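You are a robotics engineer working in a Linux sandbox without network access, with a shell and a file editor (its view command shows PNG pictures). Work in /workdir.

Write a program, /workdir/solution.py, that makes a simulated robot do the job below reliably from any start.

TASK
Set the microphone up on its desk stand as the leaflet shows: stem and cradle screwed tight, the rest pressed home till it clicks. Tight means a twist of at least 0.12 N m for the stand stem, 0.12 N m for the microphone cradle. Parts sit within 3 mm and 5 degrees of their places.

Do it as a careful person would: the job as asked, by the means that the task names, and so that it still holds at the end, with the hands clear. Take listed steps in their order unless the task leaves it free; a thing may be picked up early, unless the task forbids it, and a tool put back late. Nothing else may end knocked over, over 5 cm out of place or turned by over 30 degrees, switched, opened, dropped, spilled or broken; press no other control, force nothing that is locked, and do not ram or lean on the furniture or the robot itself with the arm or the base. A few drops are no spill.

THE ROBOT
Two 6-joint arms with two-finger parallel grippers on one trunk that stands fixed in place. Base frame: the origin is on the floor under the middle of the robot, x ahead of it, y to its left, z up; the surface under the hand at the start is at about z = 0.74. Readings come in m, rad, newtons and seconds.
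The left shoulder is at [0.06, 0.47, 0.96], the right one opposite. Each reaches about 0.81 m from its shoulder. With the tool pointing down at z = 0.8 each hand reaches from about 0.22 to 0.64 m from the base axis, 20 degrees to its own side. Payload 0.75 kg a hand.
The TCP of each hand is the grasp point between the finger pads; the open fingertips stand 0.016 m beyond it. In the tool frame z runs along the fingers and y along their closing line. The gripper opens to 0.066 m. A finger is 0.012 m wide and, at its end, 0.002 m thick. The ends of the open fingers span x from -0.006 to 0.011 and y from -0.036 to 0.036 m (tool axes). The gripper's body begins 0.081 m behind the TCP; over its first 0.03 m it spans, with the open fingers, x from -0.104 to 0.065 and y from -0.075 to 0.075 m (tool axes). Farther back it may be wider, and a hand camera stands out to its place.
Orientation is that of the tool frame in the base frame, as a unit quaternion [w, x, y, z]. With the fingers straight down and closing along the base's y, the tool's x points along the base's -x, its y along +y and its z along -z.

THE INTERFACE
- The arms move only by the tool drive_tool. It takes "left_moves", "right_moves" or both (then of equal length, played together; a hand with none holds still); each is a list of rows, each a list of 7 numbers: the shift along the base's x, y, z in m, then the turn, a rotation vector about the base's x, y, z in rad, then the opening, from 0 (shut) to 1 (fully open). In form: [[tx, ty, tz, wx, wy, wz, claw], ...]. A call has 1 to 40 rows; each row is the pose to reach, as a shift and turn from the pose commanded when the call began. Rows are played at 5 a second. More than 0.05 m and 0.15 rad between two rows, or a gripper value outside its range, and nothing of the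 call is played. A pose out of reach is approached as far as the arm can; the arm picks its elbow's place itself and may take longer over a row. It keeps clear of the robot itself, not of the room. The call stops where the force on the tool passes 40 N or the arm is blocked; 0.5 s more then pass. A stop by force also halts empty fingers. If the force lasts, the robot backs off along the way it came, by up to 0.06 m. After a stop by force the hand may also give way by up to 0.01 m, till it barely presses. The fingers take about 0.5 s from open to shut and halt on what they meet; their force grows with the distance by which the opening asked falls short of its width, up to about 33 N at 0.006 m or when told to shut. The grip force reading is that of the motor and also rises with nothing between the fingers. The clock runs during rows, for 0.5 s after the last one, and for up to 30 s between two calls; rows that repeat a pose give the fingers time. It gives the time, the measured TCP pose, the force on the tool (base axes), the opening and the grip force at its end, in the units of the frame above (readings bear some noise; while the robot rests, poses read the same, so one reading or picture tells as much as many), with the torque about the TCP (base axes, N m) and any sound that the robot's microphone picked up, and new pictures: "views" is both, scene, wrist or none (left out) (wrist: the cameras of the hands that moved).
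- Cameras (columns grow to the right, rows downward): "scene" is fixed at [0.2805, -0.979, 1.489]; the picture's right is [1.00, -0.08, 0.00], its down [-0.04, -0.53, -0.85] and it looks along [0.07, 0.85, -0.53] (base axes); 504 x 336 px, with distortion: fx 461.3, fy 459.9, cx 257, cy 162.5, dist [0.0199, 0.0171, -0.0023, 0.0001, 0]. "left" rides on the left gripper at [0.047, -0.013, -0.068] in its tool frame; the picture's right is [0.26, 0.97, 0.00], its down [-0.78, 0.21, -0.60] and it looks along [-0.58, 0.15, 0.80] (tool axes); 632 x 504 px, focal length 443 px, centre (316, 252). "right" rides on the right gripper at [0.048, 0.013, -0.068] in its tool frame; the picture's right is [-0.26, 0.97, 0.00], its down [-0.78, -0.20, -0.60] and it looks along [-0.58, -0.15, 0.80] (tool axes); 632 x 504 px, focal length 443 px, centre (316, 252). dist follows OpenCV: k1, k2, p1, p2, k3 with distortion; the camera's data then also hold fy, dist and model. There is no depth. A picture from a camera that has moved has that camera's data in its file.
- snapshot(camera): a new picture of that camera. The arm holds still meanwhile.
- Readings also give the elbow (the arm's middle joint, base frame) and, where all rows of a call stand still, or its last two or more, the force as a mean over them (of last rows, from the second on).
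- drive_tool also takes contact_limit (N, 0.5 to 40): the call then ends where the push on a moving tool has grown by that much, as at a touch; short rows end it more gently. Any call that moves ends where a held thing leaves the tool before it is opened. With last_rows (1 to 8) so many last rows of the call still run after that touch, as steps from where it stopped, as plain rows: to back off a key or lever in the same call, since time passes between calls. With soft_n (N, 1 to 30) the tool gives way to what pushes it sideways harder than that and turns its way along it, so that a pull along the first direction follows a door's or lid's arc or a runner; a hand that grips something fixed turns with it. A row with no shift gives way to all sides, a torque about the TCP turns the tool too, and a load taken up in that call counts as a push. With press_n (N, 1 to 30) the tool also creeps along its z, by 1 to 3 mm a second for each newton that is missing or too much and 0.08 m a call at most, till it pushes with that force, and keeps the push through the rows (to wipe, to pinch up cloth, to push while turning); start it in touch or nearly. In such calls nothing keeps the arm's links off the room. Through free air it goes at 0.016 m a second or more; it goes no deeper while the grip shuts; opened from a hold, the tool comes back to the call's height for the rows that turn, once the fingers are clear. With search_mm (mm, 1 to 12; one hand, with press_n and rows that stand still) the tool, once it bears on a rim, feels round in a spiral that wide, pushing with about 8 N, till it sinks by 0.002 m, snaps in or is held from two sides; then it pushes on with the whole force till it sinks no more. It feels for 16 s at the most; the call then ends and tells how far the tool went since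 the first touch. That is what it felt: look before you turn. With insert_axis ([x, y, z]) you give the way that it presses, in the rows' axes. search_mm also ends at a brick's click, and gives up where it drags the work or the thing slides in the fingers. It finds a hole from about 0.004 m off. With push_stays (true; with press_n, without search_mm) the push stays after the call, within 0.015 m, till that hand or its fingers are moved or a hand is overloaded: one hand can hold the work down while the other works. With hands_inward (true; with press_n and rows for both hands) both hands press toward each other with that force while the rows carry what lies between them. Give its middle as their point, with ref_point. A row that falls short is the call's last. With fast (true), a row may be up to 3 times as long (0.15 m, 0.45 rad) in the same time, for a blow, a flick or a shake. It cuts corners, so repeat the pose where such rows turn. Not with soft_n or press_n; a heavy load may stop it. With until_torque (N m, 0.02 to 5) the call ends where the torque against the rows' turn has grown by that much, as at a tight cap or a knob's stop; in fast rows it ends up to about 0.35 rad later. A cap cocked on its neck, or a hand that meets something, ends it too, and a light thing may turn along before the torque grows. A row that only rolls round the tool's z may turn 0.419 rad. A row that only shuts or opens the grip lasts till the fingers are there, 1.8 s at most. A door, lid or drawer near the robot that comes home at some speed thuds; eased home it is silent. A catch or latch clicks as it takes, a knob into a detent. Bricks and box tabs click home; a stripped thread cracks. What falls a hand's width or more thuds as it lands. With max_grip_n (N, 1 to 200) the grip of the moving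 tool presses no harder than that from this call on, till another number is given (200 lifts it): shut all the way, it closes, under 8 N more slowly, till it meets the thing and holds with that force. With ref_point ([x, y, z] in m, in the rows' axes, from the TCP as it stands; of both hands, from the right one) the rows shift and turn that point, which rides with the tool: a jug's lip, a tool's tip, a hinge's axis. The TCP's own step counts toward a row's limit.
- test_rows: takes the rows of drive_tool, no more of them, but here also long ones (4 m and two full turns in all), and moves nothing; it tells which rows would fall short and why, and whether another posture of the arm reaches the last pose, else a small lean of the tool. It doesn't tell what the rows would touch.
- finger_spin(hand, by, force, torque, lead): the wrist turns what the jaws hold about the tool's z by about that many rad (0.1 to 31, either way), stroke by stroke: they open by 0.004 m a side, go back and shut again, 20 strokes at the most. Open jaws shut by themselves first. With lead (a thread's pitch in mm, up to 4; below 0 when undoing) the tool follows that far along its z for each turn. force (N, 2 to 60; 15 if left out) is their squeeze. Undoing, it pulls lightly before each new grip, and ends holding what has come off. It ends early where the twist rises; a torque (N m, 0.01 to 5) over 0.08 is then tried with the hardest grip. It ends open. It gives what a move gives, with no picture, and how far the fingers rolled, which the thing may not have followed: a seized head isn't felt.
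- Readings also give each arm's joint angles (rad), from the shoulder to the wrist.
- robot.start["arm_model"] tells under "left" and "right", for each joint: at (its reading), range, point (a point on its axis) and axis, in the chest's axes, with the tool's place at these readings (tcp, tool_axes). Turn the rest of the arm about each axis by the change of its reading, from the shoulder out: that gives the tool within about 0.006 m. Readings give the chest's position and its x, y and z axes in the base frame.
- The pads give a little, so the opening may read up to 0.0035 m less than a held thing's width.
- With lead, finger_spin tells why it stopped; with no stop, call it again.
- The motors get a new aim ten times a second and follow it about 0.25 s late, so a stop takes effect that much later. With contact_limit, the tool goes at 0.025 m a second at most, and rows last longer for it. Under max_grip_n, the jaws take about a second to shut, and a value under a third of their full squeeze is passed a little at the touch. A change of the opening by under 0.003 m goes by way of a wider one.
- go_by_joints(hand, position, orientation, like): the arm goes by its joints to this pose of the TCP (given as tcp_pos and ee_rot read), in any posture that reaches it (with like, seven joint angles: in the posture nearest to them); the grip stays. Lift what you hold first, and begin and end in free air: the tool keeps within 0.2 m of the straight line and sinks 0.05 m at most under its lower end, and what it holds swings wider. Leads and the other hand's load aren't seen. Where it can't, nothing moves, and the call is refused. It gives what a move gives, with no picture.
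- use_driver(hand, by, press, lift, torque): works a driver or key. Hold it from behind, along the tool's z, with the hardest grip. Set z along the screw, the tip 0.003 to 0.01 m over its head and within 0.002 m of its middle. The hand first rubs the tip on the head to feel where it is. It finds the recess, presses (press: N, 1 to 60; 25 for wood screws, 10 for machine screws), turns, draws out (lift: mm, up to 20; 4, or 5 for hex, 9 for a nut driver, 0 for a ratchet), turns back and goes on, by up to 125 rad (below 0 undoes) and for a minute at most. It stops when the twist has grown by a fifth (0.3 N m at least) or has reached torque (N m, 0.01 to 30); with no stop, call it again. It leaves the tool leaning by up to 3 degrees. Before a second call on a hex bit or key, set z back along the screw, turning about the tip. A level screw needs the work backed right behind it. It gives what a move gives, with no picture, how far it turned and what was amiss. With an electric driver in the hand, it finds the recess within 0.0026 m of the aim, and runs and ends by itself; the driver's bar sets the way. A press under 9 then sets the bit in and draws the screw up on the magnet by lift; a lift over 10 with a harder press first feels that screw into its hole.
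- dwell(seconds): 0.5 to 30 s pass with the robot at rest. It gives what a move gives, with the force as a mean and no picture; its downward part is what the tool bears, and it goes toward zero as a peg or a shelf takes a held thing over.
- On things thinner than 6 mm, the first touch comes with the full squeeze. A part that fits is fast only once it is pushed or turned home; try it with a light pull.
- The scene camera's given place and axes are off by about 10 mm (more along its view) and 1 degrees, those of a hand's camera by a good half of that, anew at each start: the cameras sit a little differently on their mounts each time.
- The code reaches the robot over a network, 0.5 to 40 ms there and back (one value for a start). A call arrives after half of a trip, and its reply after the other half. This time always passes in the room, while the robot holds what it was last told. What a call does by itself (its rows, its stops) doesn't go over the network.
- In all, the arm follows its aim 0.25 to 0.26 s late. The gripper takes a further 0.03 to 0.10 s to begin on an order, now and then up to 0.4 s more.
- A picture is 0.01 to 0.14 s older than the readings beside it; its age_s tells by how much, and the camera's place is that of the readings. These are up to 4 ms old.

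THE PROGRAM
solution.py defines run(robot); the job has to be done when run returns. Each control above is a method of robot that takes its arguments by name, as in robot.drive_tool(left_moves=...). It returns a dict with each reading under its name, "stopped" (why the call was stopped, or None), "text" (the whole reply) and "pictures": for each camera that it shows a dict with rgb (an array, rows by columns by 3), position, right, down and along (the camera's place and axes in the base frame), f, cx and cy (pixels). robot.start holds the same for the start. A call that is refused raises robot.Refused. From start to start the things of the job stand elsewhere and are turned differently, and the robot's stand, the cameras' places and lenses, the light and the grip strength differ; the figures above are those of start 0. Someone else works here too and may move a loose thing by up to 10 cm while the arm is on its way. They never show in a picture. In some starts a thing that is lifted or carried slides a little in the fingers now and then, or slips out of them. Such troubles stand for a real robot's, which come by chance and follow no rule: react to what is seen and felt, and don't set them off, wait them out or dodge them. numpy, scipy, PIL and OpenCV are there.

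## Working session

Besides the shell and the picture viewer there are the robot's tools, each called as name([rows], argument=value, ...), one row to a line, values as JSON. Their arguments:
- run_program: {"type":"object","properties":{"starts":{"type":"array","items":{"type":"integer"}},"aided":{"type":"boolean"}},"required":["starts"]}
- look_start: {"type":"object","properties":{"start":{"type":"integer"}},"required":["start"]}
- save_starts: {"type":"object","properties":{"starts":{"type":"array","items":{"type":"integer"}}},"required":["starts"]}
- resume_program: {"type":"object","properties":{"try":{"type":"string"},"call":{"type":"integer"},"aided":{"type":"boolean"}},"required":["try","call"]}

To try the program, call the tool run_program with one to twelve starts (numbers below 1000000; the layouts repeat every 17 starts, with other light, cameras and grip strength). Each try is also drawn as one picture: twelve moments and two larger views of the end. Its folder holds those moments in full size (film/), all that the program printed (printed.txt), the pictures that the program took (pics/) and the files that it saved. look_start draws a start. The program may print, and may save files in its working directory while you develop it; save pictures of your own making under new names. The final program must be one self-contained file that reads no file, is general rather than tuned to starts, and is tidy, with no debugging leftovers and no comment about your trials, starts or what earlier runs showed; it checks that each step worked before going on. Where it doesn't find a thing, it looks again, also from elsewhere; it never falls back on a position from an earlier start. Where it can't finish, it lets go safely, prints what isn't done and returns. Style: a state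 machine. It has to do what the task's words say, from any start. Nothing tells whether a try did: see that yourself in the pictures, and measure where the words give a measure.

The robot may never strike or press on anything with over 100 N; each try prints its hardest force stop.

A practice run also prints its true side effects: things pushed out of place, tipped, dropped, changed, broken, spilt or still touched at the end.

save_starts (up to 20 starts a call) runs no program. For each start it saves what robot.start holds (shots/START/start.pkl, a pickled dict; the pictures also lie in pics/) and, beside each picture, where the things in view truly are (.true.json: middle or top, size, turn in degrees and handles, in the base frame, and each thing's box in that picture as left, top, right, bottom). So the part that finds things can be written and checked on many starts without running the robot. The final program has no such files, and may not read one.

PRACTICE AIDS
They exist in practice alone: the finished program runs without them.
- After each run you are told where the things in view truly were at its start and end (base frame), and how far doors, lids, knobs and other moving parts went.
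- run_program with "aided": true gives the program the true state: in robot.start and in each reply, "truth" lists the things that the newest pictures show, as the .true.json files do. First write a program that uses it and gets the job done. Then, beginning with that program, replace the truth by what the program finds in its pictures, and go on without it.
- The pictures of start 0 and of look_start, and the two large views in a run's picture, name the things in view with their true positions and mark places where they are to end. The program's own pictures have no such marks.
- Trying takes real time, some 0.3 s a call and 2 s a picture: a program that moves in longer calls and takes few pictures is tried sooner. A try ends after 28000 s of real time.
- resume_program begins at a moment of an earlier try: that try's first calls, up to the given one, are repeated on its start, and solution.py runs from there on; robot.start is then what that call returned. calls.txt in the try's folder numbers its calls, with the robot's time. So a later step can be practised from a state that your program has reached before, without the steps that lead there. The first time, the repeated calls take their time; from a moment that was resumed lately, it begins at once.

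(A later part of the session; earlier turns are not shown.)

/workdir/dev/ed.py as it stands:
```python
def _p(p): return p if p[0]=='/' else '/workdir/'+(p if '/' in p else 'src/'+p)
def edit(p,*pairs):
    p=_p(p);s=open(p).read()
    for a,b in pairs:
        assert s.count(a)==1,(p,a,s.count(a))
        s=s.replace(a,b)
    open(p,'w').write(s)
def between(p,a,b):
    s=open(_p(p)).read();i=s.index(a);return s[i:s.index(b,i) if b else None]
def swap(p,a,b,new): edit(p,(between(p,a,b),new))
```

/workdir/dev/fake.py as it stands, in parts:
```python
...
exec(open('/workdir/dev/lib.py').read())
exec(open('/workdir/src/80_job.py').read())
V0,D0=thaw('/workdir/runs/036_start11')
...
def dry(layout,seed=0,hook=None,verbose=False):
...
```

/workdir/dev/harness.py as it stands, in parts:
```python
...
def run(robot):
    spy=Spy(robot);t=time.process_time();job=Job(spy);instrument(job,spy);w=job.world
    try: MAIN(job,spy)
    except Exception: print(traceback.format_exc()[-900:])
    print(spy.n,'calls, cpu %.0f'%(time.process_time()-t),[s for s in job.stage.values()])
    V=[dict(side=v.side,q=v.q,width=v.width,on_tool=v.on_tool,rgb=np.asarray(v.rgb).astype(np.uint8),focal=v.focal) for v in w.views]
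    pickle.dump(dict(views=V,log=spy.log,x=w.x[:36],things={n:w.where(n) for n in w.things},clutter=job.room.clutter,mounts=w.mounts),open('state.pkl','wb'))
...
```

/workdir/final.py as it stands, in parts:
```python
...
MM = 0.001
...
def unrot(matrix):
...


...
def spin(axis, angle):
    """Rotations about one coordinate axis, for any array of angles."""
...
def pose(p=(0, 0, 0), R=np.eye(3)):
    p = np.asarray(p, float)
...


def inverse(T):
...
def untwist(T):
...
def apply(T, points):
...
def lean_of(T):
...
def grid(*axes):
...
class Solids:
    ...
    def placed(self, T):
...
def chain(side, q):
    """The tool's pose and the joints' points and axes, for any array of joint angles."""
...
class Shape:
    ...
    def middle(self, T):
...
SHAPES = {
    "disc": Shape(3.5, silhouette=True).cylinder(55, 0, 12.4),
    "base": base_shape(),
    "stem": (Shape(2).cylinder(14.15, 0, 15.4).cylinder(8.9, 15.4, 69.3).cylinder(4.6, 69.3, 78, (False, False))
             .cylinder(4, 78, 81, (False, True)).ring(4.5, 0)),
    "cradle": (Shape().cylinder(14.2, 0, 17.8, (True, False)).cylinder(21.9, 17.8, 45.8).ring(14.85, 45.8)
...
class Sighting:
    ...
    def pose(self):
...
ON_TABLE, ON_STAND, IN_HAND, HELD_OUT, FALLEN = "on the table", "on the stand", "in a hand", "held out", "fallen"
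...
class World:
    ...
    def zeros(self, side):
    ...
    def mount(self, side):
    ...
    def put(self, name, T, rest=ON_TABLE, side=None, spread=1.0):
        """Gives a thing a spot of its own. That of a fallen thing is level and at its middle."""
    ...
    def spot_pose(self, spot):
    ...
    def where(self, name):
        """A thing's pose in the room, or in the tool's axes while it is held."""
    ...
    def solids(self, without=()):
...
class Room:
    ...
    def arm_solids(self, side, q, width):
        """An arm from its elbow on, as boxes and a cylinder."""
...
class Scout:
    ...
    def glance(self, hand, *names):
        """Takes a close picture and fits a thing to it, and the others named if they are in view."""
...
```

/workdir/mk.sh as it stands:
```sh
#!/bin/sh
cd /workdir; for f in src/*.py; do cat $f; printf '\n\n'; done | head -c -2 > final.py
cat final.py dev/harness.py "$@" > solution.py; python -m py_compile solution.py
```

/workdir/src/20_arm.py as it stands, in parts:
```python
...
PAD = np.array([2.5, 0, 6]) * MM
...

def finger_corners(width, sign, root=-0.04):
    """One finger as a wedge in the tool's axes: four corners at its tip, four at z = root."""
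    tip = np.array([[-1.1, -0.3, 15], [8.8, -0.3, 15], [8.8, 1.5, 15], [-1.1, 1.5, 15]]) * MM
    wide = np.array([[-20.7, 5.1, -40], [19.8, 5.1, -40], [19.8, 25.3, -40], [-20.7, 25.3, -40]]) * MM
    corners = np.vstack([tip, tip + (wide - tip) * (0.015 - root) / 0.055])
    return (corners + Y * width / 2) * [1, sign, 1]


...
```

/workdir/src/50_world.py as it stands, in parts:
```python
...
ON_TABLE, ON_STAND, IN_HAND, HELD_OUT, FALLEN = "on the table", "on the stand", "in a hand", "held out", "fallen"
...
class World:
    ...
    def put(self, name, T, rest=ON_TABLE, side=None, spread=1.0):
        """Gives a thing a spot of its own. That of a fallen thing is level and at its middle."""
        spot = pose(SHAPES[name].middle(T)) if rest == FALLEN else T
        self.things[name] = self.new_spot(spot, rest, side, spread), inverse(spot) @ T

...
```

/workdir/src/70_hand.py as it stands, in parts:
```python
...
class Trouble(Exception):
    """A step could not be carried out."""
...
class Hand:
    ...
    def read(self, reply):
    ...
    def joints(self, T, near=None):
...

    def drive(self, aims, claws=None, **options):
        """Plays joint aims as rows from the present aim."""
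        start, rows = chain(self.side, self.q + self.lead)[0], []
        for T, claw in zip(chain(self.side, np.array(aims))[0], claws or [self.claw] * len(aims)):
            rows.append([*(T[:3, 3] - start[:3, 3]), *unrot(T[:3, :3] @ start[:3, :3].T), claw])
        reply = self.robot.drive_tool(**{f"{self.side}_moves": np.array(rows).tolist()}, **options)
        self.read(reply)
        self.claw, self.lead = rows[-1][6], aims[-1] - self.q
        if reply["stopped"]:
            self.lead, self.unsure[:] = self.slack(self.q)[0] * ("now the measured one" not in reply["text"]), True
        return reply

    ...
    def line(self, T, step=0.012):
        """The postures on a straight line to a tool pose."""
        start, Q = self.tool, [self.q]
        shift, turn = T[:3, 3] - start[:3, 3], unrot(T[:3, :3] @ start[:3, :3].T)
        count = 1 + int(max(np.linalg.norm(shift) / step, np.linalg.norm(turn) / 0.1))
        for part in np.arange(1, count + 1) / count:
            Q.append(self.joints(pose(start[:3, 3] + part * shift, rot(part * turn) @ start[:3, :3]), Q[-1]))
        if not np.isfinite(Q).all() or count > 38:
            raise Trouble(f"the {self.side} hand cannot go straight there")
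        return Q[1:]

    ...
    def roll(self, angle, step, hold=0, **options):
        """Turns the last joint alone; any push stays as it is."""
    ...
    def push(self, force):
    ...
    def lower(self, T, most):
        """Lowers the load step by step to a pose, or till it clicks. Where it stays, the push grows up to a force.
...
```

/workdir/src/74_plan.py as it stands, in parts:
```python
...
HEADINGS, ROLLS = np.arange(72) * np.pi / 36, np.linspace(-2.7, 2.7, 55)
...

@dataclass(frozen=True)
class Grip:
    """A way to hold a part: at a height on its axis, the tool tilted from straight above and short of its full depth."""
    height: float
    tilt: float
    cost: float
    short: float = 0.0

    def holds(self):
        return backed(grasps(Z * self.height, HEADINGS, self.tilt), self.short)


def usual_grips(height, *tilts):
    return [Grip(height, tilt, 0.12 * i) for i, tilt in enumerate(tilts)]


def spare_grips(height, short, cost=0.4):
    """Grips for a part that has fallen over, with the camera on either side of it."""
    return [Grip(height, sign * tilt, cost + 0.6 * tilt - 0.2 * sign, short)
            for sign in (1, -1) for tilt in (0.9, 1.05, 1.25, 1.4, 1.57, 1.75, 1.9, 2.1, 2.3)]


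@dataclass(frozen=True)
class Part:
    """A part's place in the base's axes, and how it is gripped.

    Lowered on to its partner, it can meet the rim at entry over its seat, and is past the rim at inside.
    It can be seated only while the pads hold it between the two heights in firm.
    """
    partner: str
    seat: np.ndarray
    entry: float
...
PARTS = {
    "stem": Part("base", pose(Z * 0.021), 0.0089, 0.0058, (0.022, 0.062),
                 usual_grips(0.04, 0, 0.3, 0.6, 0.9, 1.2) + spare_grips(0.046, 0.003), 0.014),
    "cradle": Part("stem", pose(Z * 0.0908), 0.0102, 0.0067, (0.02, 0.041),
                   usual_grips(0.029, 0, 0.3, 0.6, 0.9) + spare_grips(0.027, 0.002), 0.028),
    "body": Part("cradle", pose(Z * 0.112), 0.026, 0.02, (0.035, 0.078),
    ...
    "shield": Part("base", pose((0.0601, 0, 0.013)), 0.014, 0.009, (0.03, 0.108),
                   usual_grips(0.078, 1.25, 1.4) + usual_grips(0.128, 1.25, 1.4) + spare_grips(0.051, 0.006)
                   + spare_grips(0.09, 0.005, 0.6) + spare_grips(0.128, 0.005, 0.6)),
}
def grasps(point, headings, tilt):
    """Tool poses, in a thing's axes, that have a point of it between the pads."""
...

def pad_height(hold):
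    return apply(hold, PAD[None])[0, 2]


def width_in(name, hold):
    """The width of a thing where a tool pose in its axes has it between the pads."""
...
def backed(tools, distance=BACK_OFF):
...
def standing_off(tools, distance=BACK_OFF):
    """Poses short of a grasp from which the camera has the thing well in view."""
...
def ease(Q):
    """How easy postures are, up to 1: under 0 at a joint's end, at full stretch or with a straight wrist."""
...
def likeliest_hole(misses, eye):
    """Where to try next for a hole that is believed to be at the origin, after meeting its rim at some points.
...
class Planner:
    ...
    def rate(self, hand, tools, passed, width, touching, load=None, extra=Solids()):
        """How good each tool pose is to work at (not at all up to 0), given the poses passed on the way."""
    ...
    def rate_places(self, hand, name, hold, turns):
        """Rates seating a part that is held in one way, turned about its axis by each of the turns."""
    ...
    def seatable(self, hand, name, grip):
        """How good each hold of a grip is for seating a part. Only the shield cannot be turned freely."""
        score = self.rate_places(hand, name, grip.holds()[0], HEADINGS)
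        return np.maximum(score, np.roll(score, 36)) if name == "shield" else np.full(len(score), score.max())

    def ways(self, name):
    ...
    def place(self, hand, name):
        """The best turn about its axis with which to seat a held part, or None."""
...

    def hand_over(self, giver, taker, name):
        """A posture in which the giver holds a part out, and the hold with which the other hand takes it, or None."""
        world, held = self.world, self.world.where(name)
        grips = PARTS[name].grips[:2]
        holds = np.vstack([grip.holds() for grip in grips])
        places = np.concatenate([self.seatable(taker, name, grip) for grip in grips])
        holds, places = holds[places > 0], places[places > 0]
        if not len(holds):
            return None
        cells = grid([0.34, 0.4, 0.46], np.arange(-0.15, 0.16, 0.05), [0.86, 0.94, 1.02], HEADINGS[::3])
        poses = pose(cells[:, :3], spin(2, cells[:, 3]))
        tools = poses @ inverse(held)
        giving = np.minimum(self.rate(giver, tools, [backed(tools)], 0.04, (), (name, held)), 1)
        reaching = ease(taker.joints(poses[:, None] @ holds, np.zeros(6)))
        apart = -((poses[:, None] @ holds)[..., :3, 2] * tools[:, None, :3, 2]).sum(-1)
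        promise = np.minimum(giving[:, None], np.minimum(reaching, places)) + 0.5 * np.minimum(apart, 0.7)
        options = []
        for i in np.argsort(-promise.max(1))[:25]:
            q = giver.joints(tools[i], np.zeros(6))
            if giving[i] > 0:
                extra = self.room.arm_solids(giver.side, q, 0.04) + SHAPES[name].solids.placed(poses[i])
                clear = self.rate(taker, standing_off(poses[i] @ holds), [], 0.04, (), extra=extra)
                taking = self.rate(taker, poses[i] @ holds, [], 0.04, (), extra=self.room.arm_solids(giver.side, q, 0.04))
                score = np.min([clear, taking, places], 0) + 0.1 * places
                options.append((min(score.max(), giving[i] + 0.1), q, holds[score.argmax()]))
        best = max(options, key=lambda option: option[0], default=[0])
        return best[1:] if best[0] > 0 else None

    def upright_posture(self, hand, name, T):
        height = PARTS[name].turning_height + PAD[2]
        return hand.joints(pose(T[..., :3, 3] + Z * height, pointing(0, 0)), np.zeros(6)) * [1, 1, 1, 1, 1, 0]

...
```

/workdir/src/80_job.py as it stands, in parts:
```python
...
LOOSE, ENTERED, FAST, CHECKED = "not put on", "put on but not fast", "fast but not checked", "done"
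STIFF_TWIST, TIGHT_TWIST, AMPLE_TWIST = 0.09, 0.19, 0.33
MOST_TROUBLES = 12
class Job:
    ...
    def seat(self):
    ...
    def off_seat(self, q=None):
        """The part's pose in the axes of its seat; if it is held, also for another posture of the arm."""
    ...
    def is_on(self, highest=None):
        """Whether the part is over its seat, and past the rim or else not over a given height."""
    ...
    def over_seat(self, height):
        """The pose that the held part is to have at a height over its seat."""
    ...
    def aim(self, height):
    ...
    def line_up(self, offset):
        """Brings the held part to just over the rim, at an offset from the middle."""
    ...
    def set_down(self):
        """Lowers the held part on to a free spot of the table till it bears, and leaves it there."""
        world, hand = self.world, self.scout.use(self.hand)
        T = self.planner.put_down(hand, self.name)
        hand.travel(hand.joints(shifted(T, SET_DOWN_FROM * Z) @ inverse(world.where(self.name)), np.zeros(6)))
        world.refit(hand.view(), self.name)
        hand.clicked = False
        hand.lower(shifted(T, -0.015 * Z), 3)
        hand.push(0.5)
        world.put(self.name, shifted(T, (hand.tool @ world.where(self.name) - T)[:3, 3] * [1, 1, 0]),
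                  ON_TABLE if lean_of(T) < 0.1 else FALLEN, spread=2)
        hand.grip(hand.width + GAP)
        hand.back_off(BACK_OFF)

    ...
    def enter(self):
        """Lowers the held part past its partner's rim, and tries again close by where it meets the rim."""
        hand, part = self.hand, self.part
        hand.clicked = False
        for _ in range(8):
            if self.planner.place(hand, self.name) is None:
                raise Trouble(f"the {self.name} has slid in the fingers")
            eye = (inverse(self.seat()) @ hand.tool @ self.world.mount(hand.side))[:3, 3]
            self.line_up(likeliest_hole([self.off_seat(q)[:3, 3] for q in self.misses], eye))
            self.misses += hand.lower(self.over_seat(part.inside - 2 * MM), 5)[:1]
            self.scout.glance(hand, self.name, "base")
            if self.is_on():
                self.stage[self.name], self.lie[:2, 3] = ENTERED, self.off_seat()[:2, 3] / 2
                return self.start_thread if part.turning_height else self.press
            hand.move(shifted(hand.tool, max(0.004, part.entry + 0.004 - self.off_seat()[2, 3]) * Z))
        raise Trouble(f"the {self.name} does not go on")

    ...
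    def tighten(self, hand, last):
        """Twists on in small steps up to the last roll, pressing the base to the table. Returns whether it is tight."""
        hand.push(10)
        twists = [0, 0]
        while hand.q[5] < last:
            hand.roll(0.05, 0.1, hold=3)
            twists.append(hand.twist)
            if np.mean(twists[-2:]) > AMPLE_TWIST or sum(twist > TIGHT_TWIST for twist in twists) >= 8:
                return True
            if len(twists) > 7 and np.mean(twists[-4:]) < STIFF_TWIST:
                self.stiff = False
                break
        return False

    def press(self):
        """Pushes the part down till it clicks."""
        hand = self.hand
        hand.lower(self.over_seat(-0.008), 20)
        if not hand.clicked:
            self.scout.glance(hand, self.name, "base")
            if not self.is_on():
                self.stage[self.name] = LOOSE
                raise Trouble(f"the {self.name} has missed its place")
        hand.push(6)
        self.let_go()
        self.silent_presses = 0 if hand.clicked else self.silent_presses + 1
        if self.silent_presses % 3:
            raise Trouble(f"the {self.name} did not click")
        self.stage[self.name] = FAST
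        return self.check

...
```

View /tmp/a.jpg

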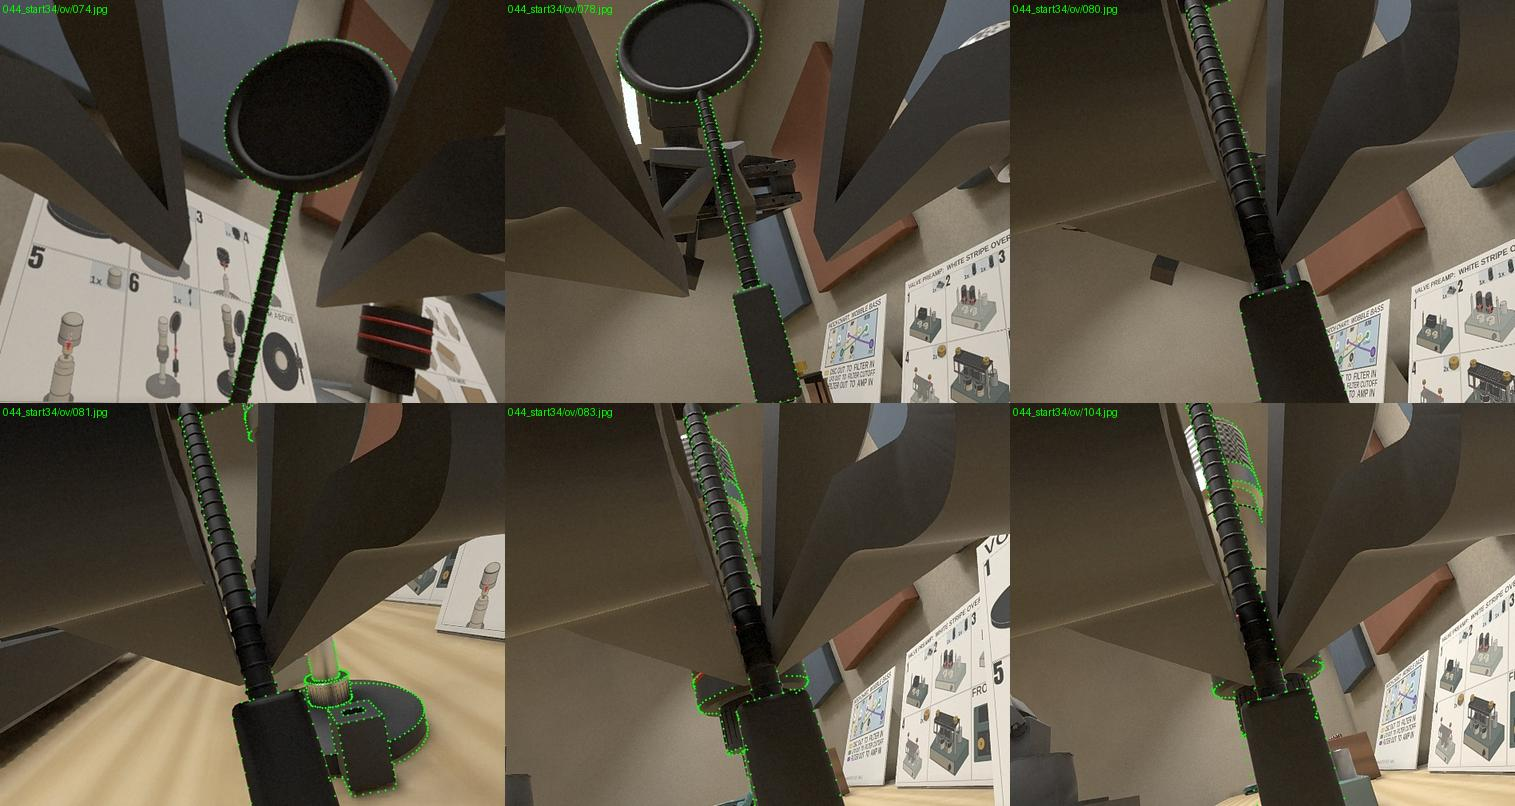

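```bash
cd /workdir && cat > /tmp/e.py <<'EOF'
exec(open('/workdir/dev/ed.py').read())
swap('70_hand.py','    def drive(self, aims','        reply = self.robot.drive_tool','''    def drive(self, aims, **options):
        """Plays joint aims as rows from the present aim."""
        present = self.q + self.lead
        start, first = chain(self.side, np.array([present, aims[0]]))[0]
        jump = np.linalg.norm(untwist(inverse(start) @ first).reshape(2, 3), axis=1) / [0.045, 0.14]
        T = chain(self.side, np.array([*np.linspace(present, aims[0], 2 + int(jump.max()))[1:-1], *aims]))[0]
        rows = [[*(U[:3, 3] - start[:3, 3]), *unrot(U[:3, :3] @ start[:3, :3].T), self.claw] for U in T]
''')
edit('70_hand.py',('self.claw, self.lead = rows[-1][6], aims[-1] - self.q','self.lead = aims[-1] - self.q'),('count > 38','count > 34'))
swap('74_plan.py','@dataclass(frozen=True)\nclass Grip','@dataclass(frozen=True)\nclass Part','''@dataclass(frozen=True)
class Grip:
    """A way to hold a part: at a height on its axis, from any of some sides.

    The tool is tilted from straight above, and may stop short of its full depth.
    """
    height: float
    tilt: float
    cost: float
    sides: int
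    short: float = 0.0

    @property
    def headings(self):
        return HEADINGS[::len(HEADINGS) // self.sides]

    def holds(self):
        return backed(grasps(Z * self.height, self.headings, self.tilt), self.short)


def usual_grips(height, *tilts, cost=0.0, sides=len(HEADINGS)):
    return [Grip(height, tilt, cost + 0.12 * i, sides) for i, tilt in enumerate(tilts)]


def spare_grips(height, short, cost=0.4, sides=len(HEADINGS)):
    """Grips for a part that has fallen over, with the camera on either side of it."""
    return [Grip(height, sign * tilt, cost + 0.6 * tilt - 0.2 * sign, sides, short)
            for sign in (1, -1) for tilt in (0.9, 1.05, 1.25, 1.4, 1.57, 1.75, 1.9, 2.1, 2.3)]


''')
edit('74_plan.py',('''usual_grips(0.078, 1.25, 1.4) + usual_grips(0.128, 1.25, 1.4) + spare_grips(0.051, 0.006)
''','''usual_grips(0.044, 1.08, 1.25, cost=-0.6, sides=2) + usual_grips(0.078, 1.25, 1.4)
                   + usual_grips(0.128, 1.25, 1.4) + spare_grips(0.051, 0.006, sides=2)
'''),
('''        score = self.rate_places(hand, name, grip.holds()[0], HEADINGS)
        return np.maximum(score, np.roll(score, 36)) if name == "shield" else np.full(len(score), score.max())
''','''        score = self.rate_places(hand, name, grip.holds()[0], grip.headings)
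        return np.maximum(score, np.roll(score, grip.sides // 2) if name == "shield" else score.max())
'''))
swap('74_plan.py','    def hand_over(self','    def upright_posture','''    def hand_over(self, giver, taker, name):
        """A posture in which the giver holds a part out, and the hold with which the other hand takes it, or None."""
        held, options = self.world.where(name), []
        cells = grid([0.34, 0.4, 0.46], np.arange(-0.15, 0.16, 0.05), [0.86, 0.94, 1.02], HEADINGS[::3])
        poses = pose(cells[:, :3], spin(2, cells[:, 3]))
        tools = poses @ inverse(held)
        giving = np.minimum(self.rate(giver, tools, [backed(tools)], 0.04, (), (name, held)), 1)
        for grip in PARTS[name].grips[:4]:
            places = self.seatable(taker, name, grip)
            holds, places = grip.holds()[places > 0], places[places > 0]
            takes = poses[:, None] @ holds
            apart = -(takes[..., :3, 2] * tools[:, None, :3, 2]).sum(-1)
            promise = np.minimum(np.minimum(giving[:, None], places), ease(taker.joints(takes, np.zeros(6))))
            promise = np.where(promise > 0, promise + 0.5 * np.clip(apart + 1, 0, 1.7), 0).max(1, initial=0)
            for i in np.argsort(-promise)[:min(20, np.count_nonzero(promise))]:
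                q = giver.joints(tools[i], np.zeros(6))
                arm, part = self.room.arm_solids(giver.side, q, 0.04), SHAPES[name].solids.placed(poses[i])
                score = np.min([self.rate(taker, standing_off(takes[i]), [], 0.04, (), extra=arm + part),
                                self.rate(taker, takes[i], [], 0.04, (), extra=arm), places], 0) + 0.1 * places
                if score.max() > 0:
                    options.append((min(score.max(), giving[i] + 0.1) - grip.cost, q, holds[score.argmax()]))
        return max(options, key=lambda option: option[0])[1:] if options else None

''')
swap('80_job.py','        hand.clicked = False\n        for _ in range(8):','            if self.is_on():\n                self.stage[self.name], self.lie','''        hand.clicked, drifts = False, []
        for _ in range(8):
            if self.planner.place(hand, self.name) is None:
                raise Trouble(f"the {self.name} has slid in the fingers")
            eye = (inverse(self.seat()) @ hand.tool @ self.world.mount(hand.side))[:3, 3]
            offset = likeliest_hole([self.off_seat(q)[:3, 3] for q in self.misses], eye)
            offset = offset - sum(drifts) / (len(drifts) + 1)
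            self.line_up(offset)
            for q in hand.lower(self.over_seat(part.inside - 2 * MM), 5 if part.turning_height else 3)[:1]:
                self.misses.append(q)
                drifts.append((self.off_seat(q)[:3, 3] - offset) * [1, 1, 0])
            self.world.put(self.name, self.world.where(self.name), IN_HAND, hand.side)
            self.scout.glance(hand, self.name, "base")
''')
edit('80_job.py',('''        hand.lower(self.over_seat(-0.008), 20)
        if not hand.clicked:''','''        hand.lower(self.over_seat(-0.008), 9 + 4 * self.silent_presses)
        hand.push(6)
        if not hand.clicked:'''),('''has missed its place")
        hand.push(6)
''','''has missed its place")
'''),
('0.09, 0.19, 0.33','0.09, 0.19, 0.36'),
('hand.roll(0.05, 0.1, hold=3)','hand.roll(0.025 if twists[-1] > TIGHT_TWIST else 0.05, 0.1, hold=3)'),
('if np.mean(twists[-2:]) > AMPLE_TWIST or sum(twist > TIGHT_TWIST for twist in twists) >= 8:','if twists[-1] > AMPLE_TWIST or sum(twist > TIGHT_TWIST for twist in twists) >= 14:'))
EOF
python /tmp/e.py && ./mk.sh && export OMP_NUM_THREADS=1 OPENBLAS_NUM_THREADS=1 && cat > /tmp/t.py <<'EOF'
__name__='x';exec(open('/workdir/dev/fake.py').read())
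def hook(job,n,rng,notes):
    if n=='enter' and job.name=='shield':
        h=inverse(job.world.where('shield'));notes.append('ENTER %s h%.0f tilt %.2f place %.2f'%(job.hand.side,pad_height(h)*1e3,np.pi-lean_of(h),job.planner.rate_places(job.hand,'shield',h,np.array([0,np.pi])).max()))
for L in eval(sys.argv[1]): dry(L,0,hook)
EOF
(python /tmp/t.py 'range(9)' > /tmp/o1 & python /tmp/t.py 'range(9,17)' > /tmp/o2; wait; cat /tmp/o1 /tmp/o2 | sed 's/stroke [lr] [0-9.]*; //g')
```

```text
0 0 OK 519s cpu 8s free 6 at press body ['g', 'press', 'lower'] ENTER right h78 tilt 1.25 place 0.87
1 0 OK 520s cpu 8s free 6 at press body ['g', 'press', 'lower'] hand_over shield; ENTER right h44 tilt 1.08 place 1.07
2 0 OK 503s cpu 7s free 6 at press body ['g', 'press', 'lower'] hand_over shield; ENTER right h44 tilt 1.08 place 0.79
3 0 OK 537s cpu 8s free 6 at press body ['g', 'press', 'lower'] draw_base_near stem; hand_over shield; ENTER right h44 tilt 1.08 place 1.00
4 0 OK 494s cpu 8s free 6 at press body ['g', 'press', 'lower'] ENTER right h78 tilt 1.25 place 0.68
5 0 OK 501s cpu 7s free 6 at press body ['g', 'press', 'lower'] ENTER right h78 tilt 1.25 place 1.15
6 0 OK 548s cpu 8s free 6 at press body ['g', 'press', 'lower'] draw_base_near stem; hand_over shield; ENTER right h44 tilt 1.08 place 1.08
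7 0 OK 548s cpu 9s free 6 at press body ['g', 'press', 'lower'] draw_base_near stem; hand_over shield; ENTER right h44 tilt 1.08 place 1.08
8 0 OK 525s cpu 8s free 6 at press body ['g', 'press', 'lower'] hand_over shield; ENTER right h44 tilt 1.08 place 1.07
9 0 OK 535s cpu 7s free 3 at start_thread cradle ['run', 'g', 'start_thread'] ENTER right h78 tilt 1.25 place 0.66
10 0 OK 508s cpu 9s free 6 at press body ['g', 'press', 'lower'] ENTER right h78 tilt 1.25 place 0.95
11 0 OK 497s cpu 7s free 6 at press body ['g', 'press', 'lower'] ENTER right h78 tilt 1.25 place 1.07
12 0 OK 544s cpu 7s free 6 at press body ['g', 'press', 'lower'] hand_over shield; ENTER right h44 tilt 1.08 place 1.07
13 0 OK 549s cpu 9s free 6 at press body ['g', 'press', 'lower'] hand_over shield; ENTER right h44 tilt 1.08 place 1.07
14 0 OK 519s cpu 8s free 6 at press body ['g', 'press', 'lower'] hand_over shield; ENTER right h44 tilt 1.08 place 0.79
15 0 OK 545s cpu 8s free 6 at press body ['g', 'press', 'lower'] draw_base_near stem; hand_over shield; ENTER right h44 tilt 1.08 place 0.99
16 0 OK 533s cpu 9s free 6 at press body ['g', 'press', 'lower'] draw_base_near stem; hand_over shield; ENTER right h44 tilt 1.08 place 1.08
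```

```bash
cd /workdir && cat dev/ep.sh dev/ep.py dev/ep2.py dev/replay.py | cut -c1-220; cat dev/z6.py
```

```text
export OMP_NUM_THREADS=1 OPENBLAS_NUM_THREADS=1; cd /workdir
python dev/ep.py 0 $1 & python dev/ep.py 1 $1; wait
python - <<'F'
import pickle,numpy as np
o={**pickle.load(open('/tmp/ep0.pkl','rb')),**pickle.load(open('/tmp/ep1.pkl','rb'))}
for part in 'stem cradle body grille shield'.split():
    E=[];bad=[]
    for (r,p),errs in sorted(o.items()):
        if p!=part: continue
        per={}
        for k,n,ok,x,y,z in errs: per[k]=np.hypot(x,y) if ok else 99
        e=list(per.values())[2:];E.append([np.sqrt(np.mean(np.square(e))),max(e)])
        if max(e)>1.5: bad.append('%s:%.1f/%.1f'%(r[1:3]+r[-3:].replace('t',''),*E[-1]))
    E=np.array(E);print(part,len(E),'mean rms %.2f mean max %.2f'%tuple(E.mean(0)),*bad)
F
# belief error at the posture in which a part really went in: ep.py half [patchfile]
exec(open('/workdir/dev/cases.py').read())
if len(sys.argv)>2: exec(open(sys.argv[2]).read())
out={}
for run in RUNS[int(sys.argv[1])::2]:
    V,d,C=run_data(run)
    for part in PARTS:
        idx=[i for i,c in enumerate(C) if c['part']==part and c['state'] in('enter','carry')]
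        if not idx or (run[-11:],part) in(('042_start27','shield'),('042_start27','stem'),('042_start28','body')): continue
        last=idx[-1];first=last
        while C[first-1]['part']==part and C[first-1]['state'] in('enter','carry'): first-=1
        if C[first-1]['spots'][C[first-1]['things'][C[first-1]['name']][0]][3]: first-=1
        w,v=world_of(run,C[first]);side=w.held_by(part);qin=V[C[last]['k']].q;errs=[]
        for c in C[first:last+1]:
            if V[c['k']] is not v:
                v=V[c['k']];v.sightings,v.block={},None;w.add(v)
            ok=w.refit(v,c['name'])
            T=inverse(w.where('base')@PARTS[part].seat)@w.tool(side,qin)@w.where(part)
            eye=(inverse(w.where('base')@PARTS[part].seat)@w.tool(side,qin)@w.mount(side))[:3,3];a=np.arctan2(eye[1],eye[0])
            errs.append((c['k'],c['name'],ok,*(spin(2,-a)@T[:3,3]*1e3)))
        out[run[-11:],part]=errs
pickle.dump(out,open('/tmp/ep%s.pkl'%sys.argv[1],'wb'))
import pickle,numpy as np,sys
o={**pickle.load(open('/tmp/ep0.pkl','rb')),**pickle.load(open('/tmp/ep1.pkl','rb'))}
for (r,p),errs in sorted(o.items()):
    if p==sys.argv[1]: print(r,' '.join('%d%s(%.1f %.1f)'%(k,n[0],x,y) for k,n,ok,x,y,z in errs[-16:]))
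# replays a recorded run with its own program; dumps the world before each refit
import sys,pickle,glob,copy,os,io,contextlib,numpy as np
def replay(run):
    src=open(run+'/solution.py').read();src=src[:src.index('import pickle, time, os')]
    G={'__name__':'m'};exec(src,G);d=pickle.load(open(run+'/state.pkl','rb'));V=d['views']
    shots=[v for v in V];calls=iter(d['log']);st={'k':0,'n':0}
    def shot(v):
        T=G['chain'](v['side'],v['q'])[0]@v['on_tool']
        return dict(rgb=v['rgb'],position=T[:3,3],right=T[:3,0],down=T[:3,1],along=T[:3,2],f=v['focal'],cx=316,cy=252)
    class Done(BaseException): pass
    class R:
        start={}
        Refused=KeyError
        def __getattr__(s,name):
            def f(**k):
                try: n,kk,r=next(calls)
                except StopIteration: raise Done
                st['n']+=1
                if n!=name: print('diverged',st['n'],n,name,file=sys.stderr);raise Done
                r=dict(r)
                if name=='snapshot': r['pictures']={k['camera']:shot(V[len(job.world.views)])}
                return r
            return f
    for v in V[:2]:
        s=v['side'];T=G['chain'](s,v['q'])[0];t=G['unrot'](T[:3,:3]);a=np.linalg.norm(t)
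        R.start.update({s+'_joint angles':np.insert(v['q']*G['JOINT_SIGN'][s],2,0),s+'_tcp_pos':T[:3,3],s+'_ee_rot':np.r_[np.cos(a/2),np.sin(a/2)*t/a],s+'_gripper_width':v['width'],s+'_wrist_force':np.zeros(3),s+'_wrist_
        R.start.setdefault('pictures',{})[s]=shot(v)
    job=G['Job'](R());w=job.world;cases=[];refit=w.refit
    def state(): 
        f=sys._getframe()
        while f.f_back.f_code.co_name!='run': f=f.f_back
        return f.f_code.co_name
    def refit2(view,name):
        spots={id(s):s for s,_ in w.things.values()}
        c=dict(k=w.views.index(view),call=st['n'],name=name,state=state(),part=job.name,x=w.x[:36].copy(),things={n:(id(s),o) for n,(s,o) in w.things.items()},
               spots={i:(s.guess,w.x[s.index].copy(),s.rest,s.side) for i,s in spots.items()},q={s:h.q for s,h in job.hands.items()})
        c['ok']=refit(view,name);c['after']=w.where(name);c['seen']=w.before_camera(view,name);cases.append(c);return c['ok']
    w.refit=refit2
    try:
        with contextlib.redirect_stdout(io.StringIO()): job.run()
    except Done: pass
    pickle.dump(cases,open(run+'/cases.pkl','wb'));print(run,st['n'],len(d['log']),len(cases))
for pat in sys.argv[1:]:
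    for run in sorted(glob.glob('/workdir/runs/%s'%pat)): replay(run)
DROP=('stem','cradle','body','grille','shield')
def MAIN(job,spy):
    w=job.world;done=set();pick=job.pick;rng=np.random.default_rng(int(abs(job.hands['left'].q[0])*1e4))
    h=job.hands['left'];s0=chain('left',h.q)[0]
    for q2 in (1.17,1.19,1.205,1.215):
        T=chain('left',np.array([-.7,q2,.9,0,.3,0]))[0]
        r=spy.r.test_rows(left_moves=[[*map(float,T[:3,3]-s0[:3,3]),*map(float,unrot(T[:3,:3]@s0[:3,:3].T)),1]]);say('q2',q2,r['text'][:150])
    def pick2():
        nxt=pick();hand=job.hand
        if job.name in DROP and job.name not in done and job.stage[job.name]==LOOSE:
            done.add(job.name);T=hand.tool
            if job.name!='shield':
                hand.move(hand.eased(pose(T[:3,3]+.01*Z,T[:3,:3]@spin(1,rng.uniform(.3,.45))@spin(0,rng.uniform(-.2,.2)))))
            hand.grip(min(.066,hand.width+.008));hand.grip(0);spy.snapshot(camera='scene');t=spy.truth[job.name];say('  DROPPED',job.name,t['centre'],t.get('tilt'),hand.width)
            raise Trouble('dropped on purpose')
        return nxt
    job.pick=pick2;job.run()
```

```bash
cd /workdir && cat dev/cases.py | cut -c1-220 && cat > /tmp/p1.py <<'EOF'
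_wo=world_of
def world_of(run,c):
    w,v=_wo(run,c)
    for n,(s,o) in list(w.things.items()):
        if s.side:
            P=pose(pad_height(inverse(s.guess))*Z);T=w.spot_pose(s)@P;s.guess=s.guess@P;w.x[s.index]=untwist(inverse(s.guess)@T);w.things[n]=(s,inverse(P)@o)
    return w,v
EOF
cp /tmp/p1.py /tmp/p2.py; echo "UNREST[IN_HAND]=doubt(1.0*MM,1.5*MM,.02,.03)" >> /tmp/p2.py
time sh dev/ep.sh; sh dev/ep.sh /tmp/p1.py; sh dev/ep.sh /tmp/p2.py
```

```text
exec(open('/workdir/dev/lib.py').read())
RUNS=sorted(f[:-10] for f in glob.glob('/workdir/runs/*/cases.pkl'))
_c={}
def run_data(run):
    if run not in _c: _c.clear();_c[run]=thaw(run)+(pickle.load(open(run+'/cases.pkl','rb')),)
    return _c[run]
def world_of(run,c):
    V,d,_=run_data(run);w=World();w.x=c['x'].copy();w.mounts=d['mounts'];w.spread=np.ones(36)*1e-5;x0=w.x.copy();spots={}
    for i,(guess,x,rest,side) in c['spots'].items():
        spots[i]=Spot(guess,len(w.x)+np.arange(6),rest,side);w.x=np.r_[w.x,x];w.spread=np.r_[w.spread,UNREST[rest]]
    w.things={n:(spots[i],o) for n,(i,o) in c['things'].items()};x0=np.r_[x0,w.x[36:]]
    def solve(tolerance=60.):
        c=np.r_[x0,np.zeros(len(w.x)-len(x0))]
        H,g=np.diag(w.spread**-2),-(w.x-c)/w.spread**2
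        for view in w.views:
            if not view.block or np.abs(w.x[view.block[0]]-view.block[3]).max()>.001: view.block=w.linearise(view,tolerance)
            index,block,pull,at=view.block;H[np.ix_(index,index)]+=block;g[index]+=pull-block@(w.x[index]-at)
        w.x=w.x+np.linalg.solve(H,g)
    w.solve=solve;v=V[c['k']];v.sightings,v.block={},None
    for o in V: 
        if o is not v: o.maps={}
    w.add(v);return w,v
def ov(w,v,names,sc=1,gamma=.7):
    im=cv2.resize((255*(v.rgb[...,::-1]/255.)**gamma).astype(np.uint8),None,fx=sc,fy=sc,interpolation=cv2.INTER_CUBIC)
    for n in names:
        T=w.before_camera(v,n)
        for u in v.project(apply(T,w.edges(v,n,T)[0])):
            if (abs(u)<2000).all(): cv2.circle(im,tuple(((u+.5)*sc).astype(int).tolist()),1,(0,255,0),-1)
    return np.ascontiguousarray(im[::-1,::-1])
stem 27 mean rms 0.61 mean max 0.76 4223:1.3/1.7
cradle 27 mean rms 0.88 mean max 1.03 4227:8.4/8.9
body 26 mean rms 0.73 mean max 0.83 3718:2.3/2.7 4328:1.7/1.7
grille 26 mean rms 1.00 mean max 1.07 3611:5.0/5.3 3718:1.5/1.5 4223:2.0/2.0 4328:2.3/2.5 4441:1.6/1.7
shield 23 mean rms 1.70 mean max 2.22 3611:2.0/2.2 3717:1.8/2.3 3718:1.4/2.0 3720:3.7/4.2 4221:1.6/1.8 4222:4.1/5.1 4224:1.9/2.2 4225:1.9/2.2 4327:1.5/1.7 4328:2.8/3.7 4330:4.3/8.7 4434:3.1/3.9 4437:1.5/1.7
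stem 27 mean rms 0.61 mean max 0.76 4223:1.4/1.8
cradle 27 mean rms 0.88 mean max 1.03 4227:8.4/8.9
body 26 mean rms 0.73 mean max 0.83 3718:2.3/2.7 4328:1.7/1.7
grille 26 mean rms 0.99 mean max 1.07 3611:5.1/5.4 3718:1.5/1.5 4223:2.0/2.0 4328:2.2/2.4 4441:1.6/1.7
shield 23 mean rms 1.88 mean max 2.52 3611:2.2/2.4 3717:1.9/2.4 3718:1.3/2.1 3720:4.1/4.9 4221:1.7/1.8 4222:4.0/5.0 4224:1.4/1.7 4225:2.0/2.6 4226:1.5/1.7 4327:1.5/1.8 4328:2.9/3.8 4330:1.8/2.9 4433:2.5/2.8 4434:6.4/12.1 4437:1.4/1.6
Still running in the background as job /tmp/bash_jobs.1000/6ea7a30905ab (pid 19410).
real	4m25.461s
user	8m14.326s
sys	0m2.711s
```

```bash
cd /workdir && cat > /tmp/e.py <<'EOF'
exec(open('/workdir/dev/ed.py').read())
edit('50_world.py',('''        """Gives a thing a spot of its own. That of a fallen thing is level and at its middle."""
        spot = pose(SHAPES[name].middle(T)) if rest == FALLEN else T
''','''        """Gives a thing a spot of its own: level and at its middle if it has fallen, between the pads if it is held."""
        spot = {FALLEN: pose(SHAPES[name].middle(T)), IN_HAND: T @ pose(pad_height(inverse(T)) * Z)}.get(rest, T)
'''))
s='''def pad_height(hold):
    return apply(hold, PAD[None])[0, 2]


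'''
edit('74_plan.py',(s,''))
edit('20_arm.py',('def finger_corners',s.replace('hold):\n','hold):\n    """How high on a thing the pads are, for a tool pose in its axes."""\n')+'def finger_corners'))
edit('dev/harness.py',("""    print(spy.n,'calls, cpu %.0f'%(time.process_time()-t),""","""    import resource;print(spy.n,'calls, cpu %.0f, %d MB'%(time.process_time()-t,resource.getrusage(0).ru_maxrss/1024),"""),("rgb=np.asarray(v.rgb).astype(np.uint8)","rgb=np.asarray(v.rgb).astype(np.uint8,copy=False)"),("    V=[dict(","    for v in w.views: v.maps={}\n    V=[dict("))
EOF
sleep 200; cat /tmp/bash_jobs.1000/6ea7a30905ab/stdout | tail -5; python /tmp/e.py && ./mk.sh; df -h /workdir | tail -1; du -sh runs
```

```text
stem 27 mean rms 0.61 mean max 0.76 4223:1.4/1.8
cradle 27 mean rms 0.88 mean max 1.03 4227:8.4/8.9
body 26 mean rms 0.73 mean max 0.83 3718:2.3/2.7 4328:1.7/1.7
grille 26 mean rms 0.99 mean max 1.07 3611:5.1/5.4 3718:1.5/1.5 4223:2.0/2.0 4328:2.2/2.4 4441:1.6/1.7
shield 23 mean rms 1.88 mean max 2.52 3611:2.2/2.4 3717:1.9/2.4 3718:1.3/2.1 3720:4.1/4.9 4221:1.7/1.8 4222:4.0/5.0 4224:1.4/1.7 4225:2.0/2.6 4226:1.5/1.7 4327:1.5/1.8 4328:2.9/3.8 4330:1.8/2.9 4433:2.5/2.8 4434:6.4/12.1 4437:1.4/1.6
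/dev/vda        252G  8.2G   74G  11% /
6.4G	runs
```

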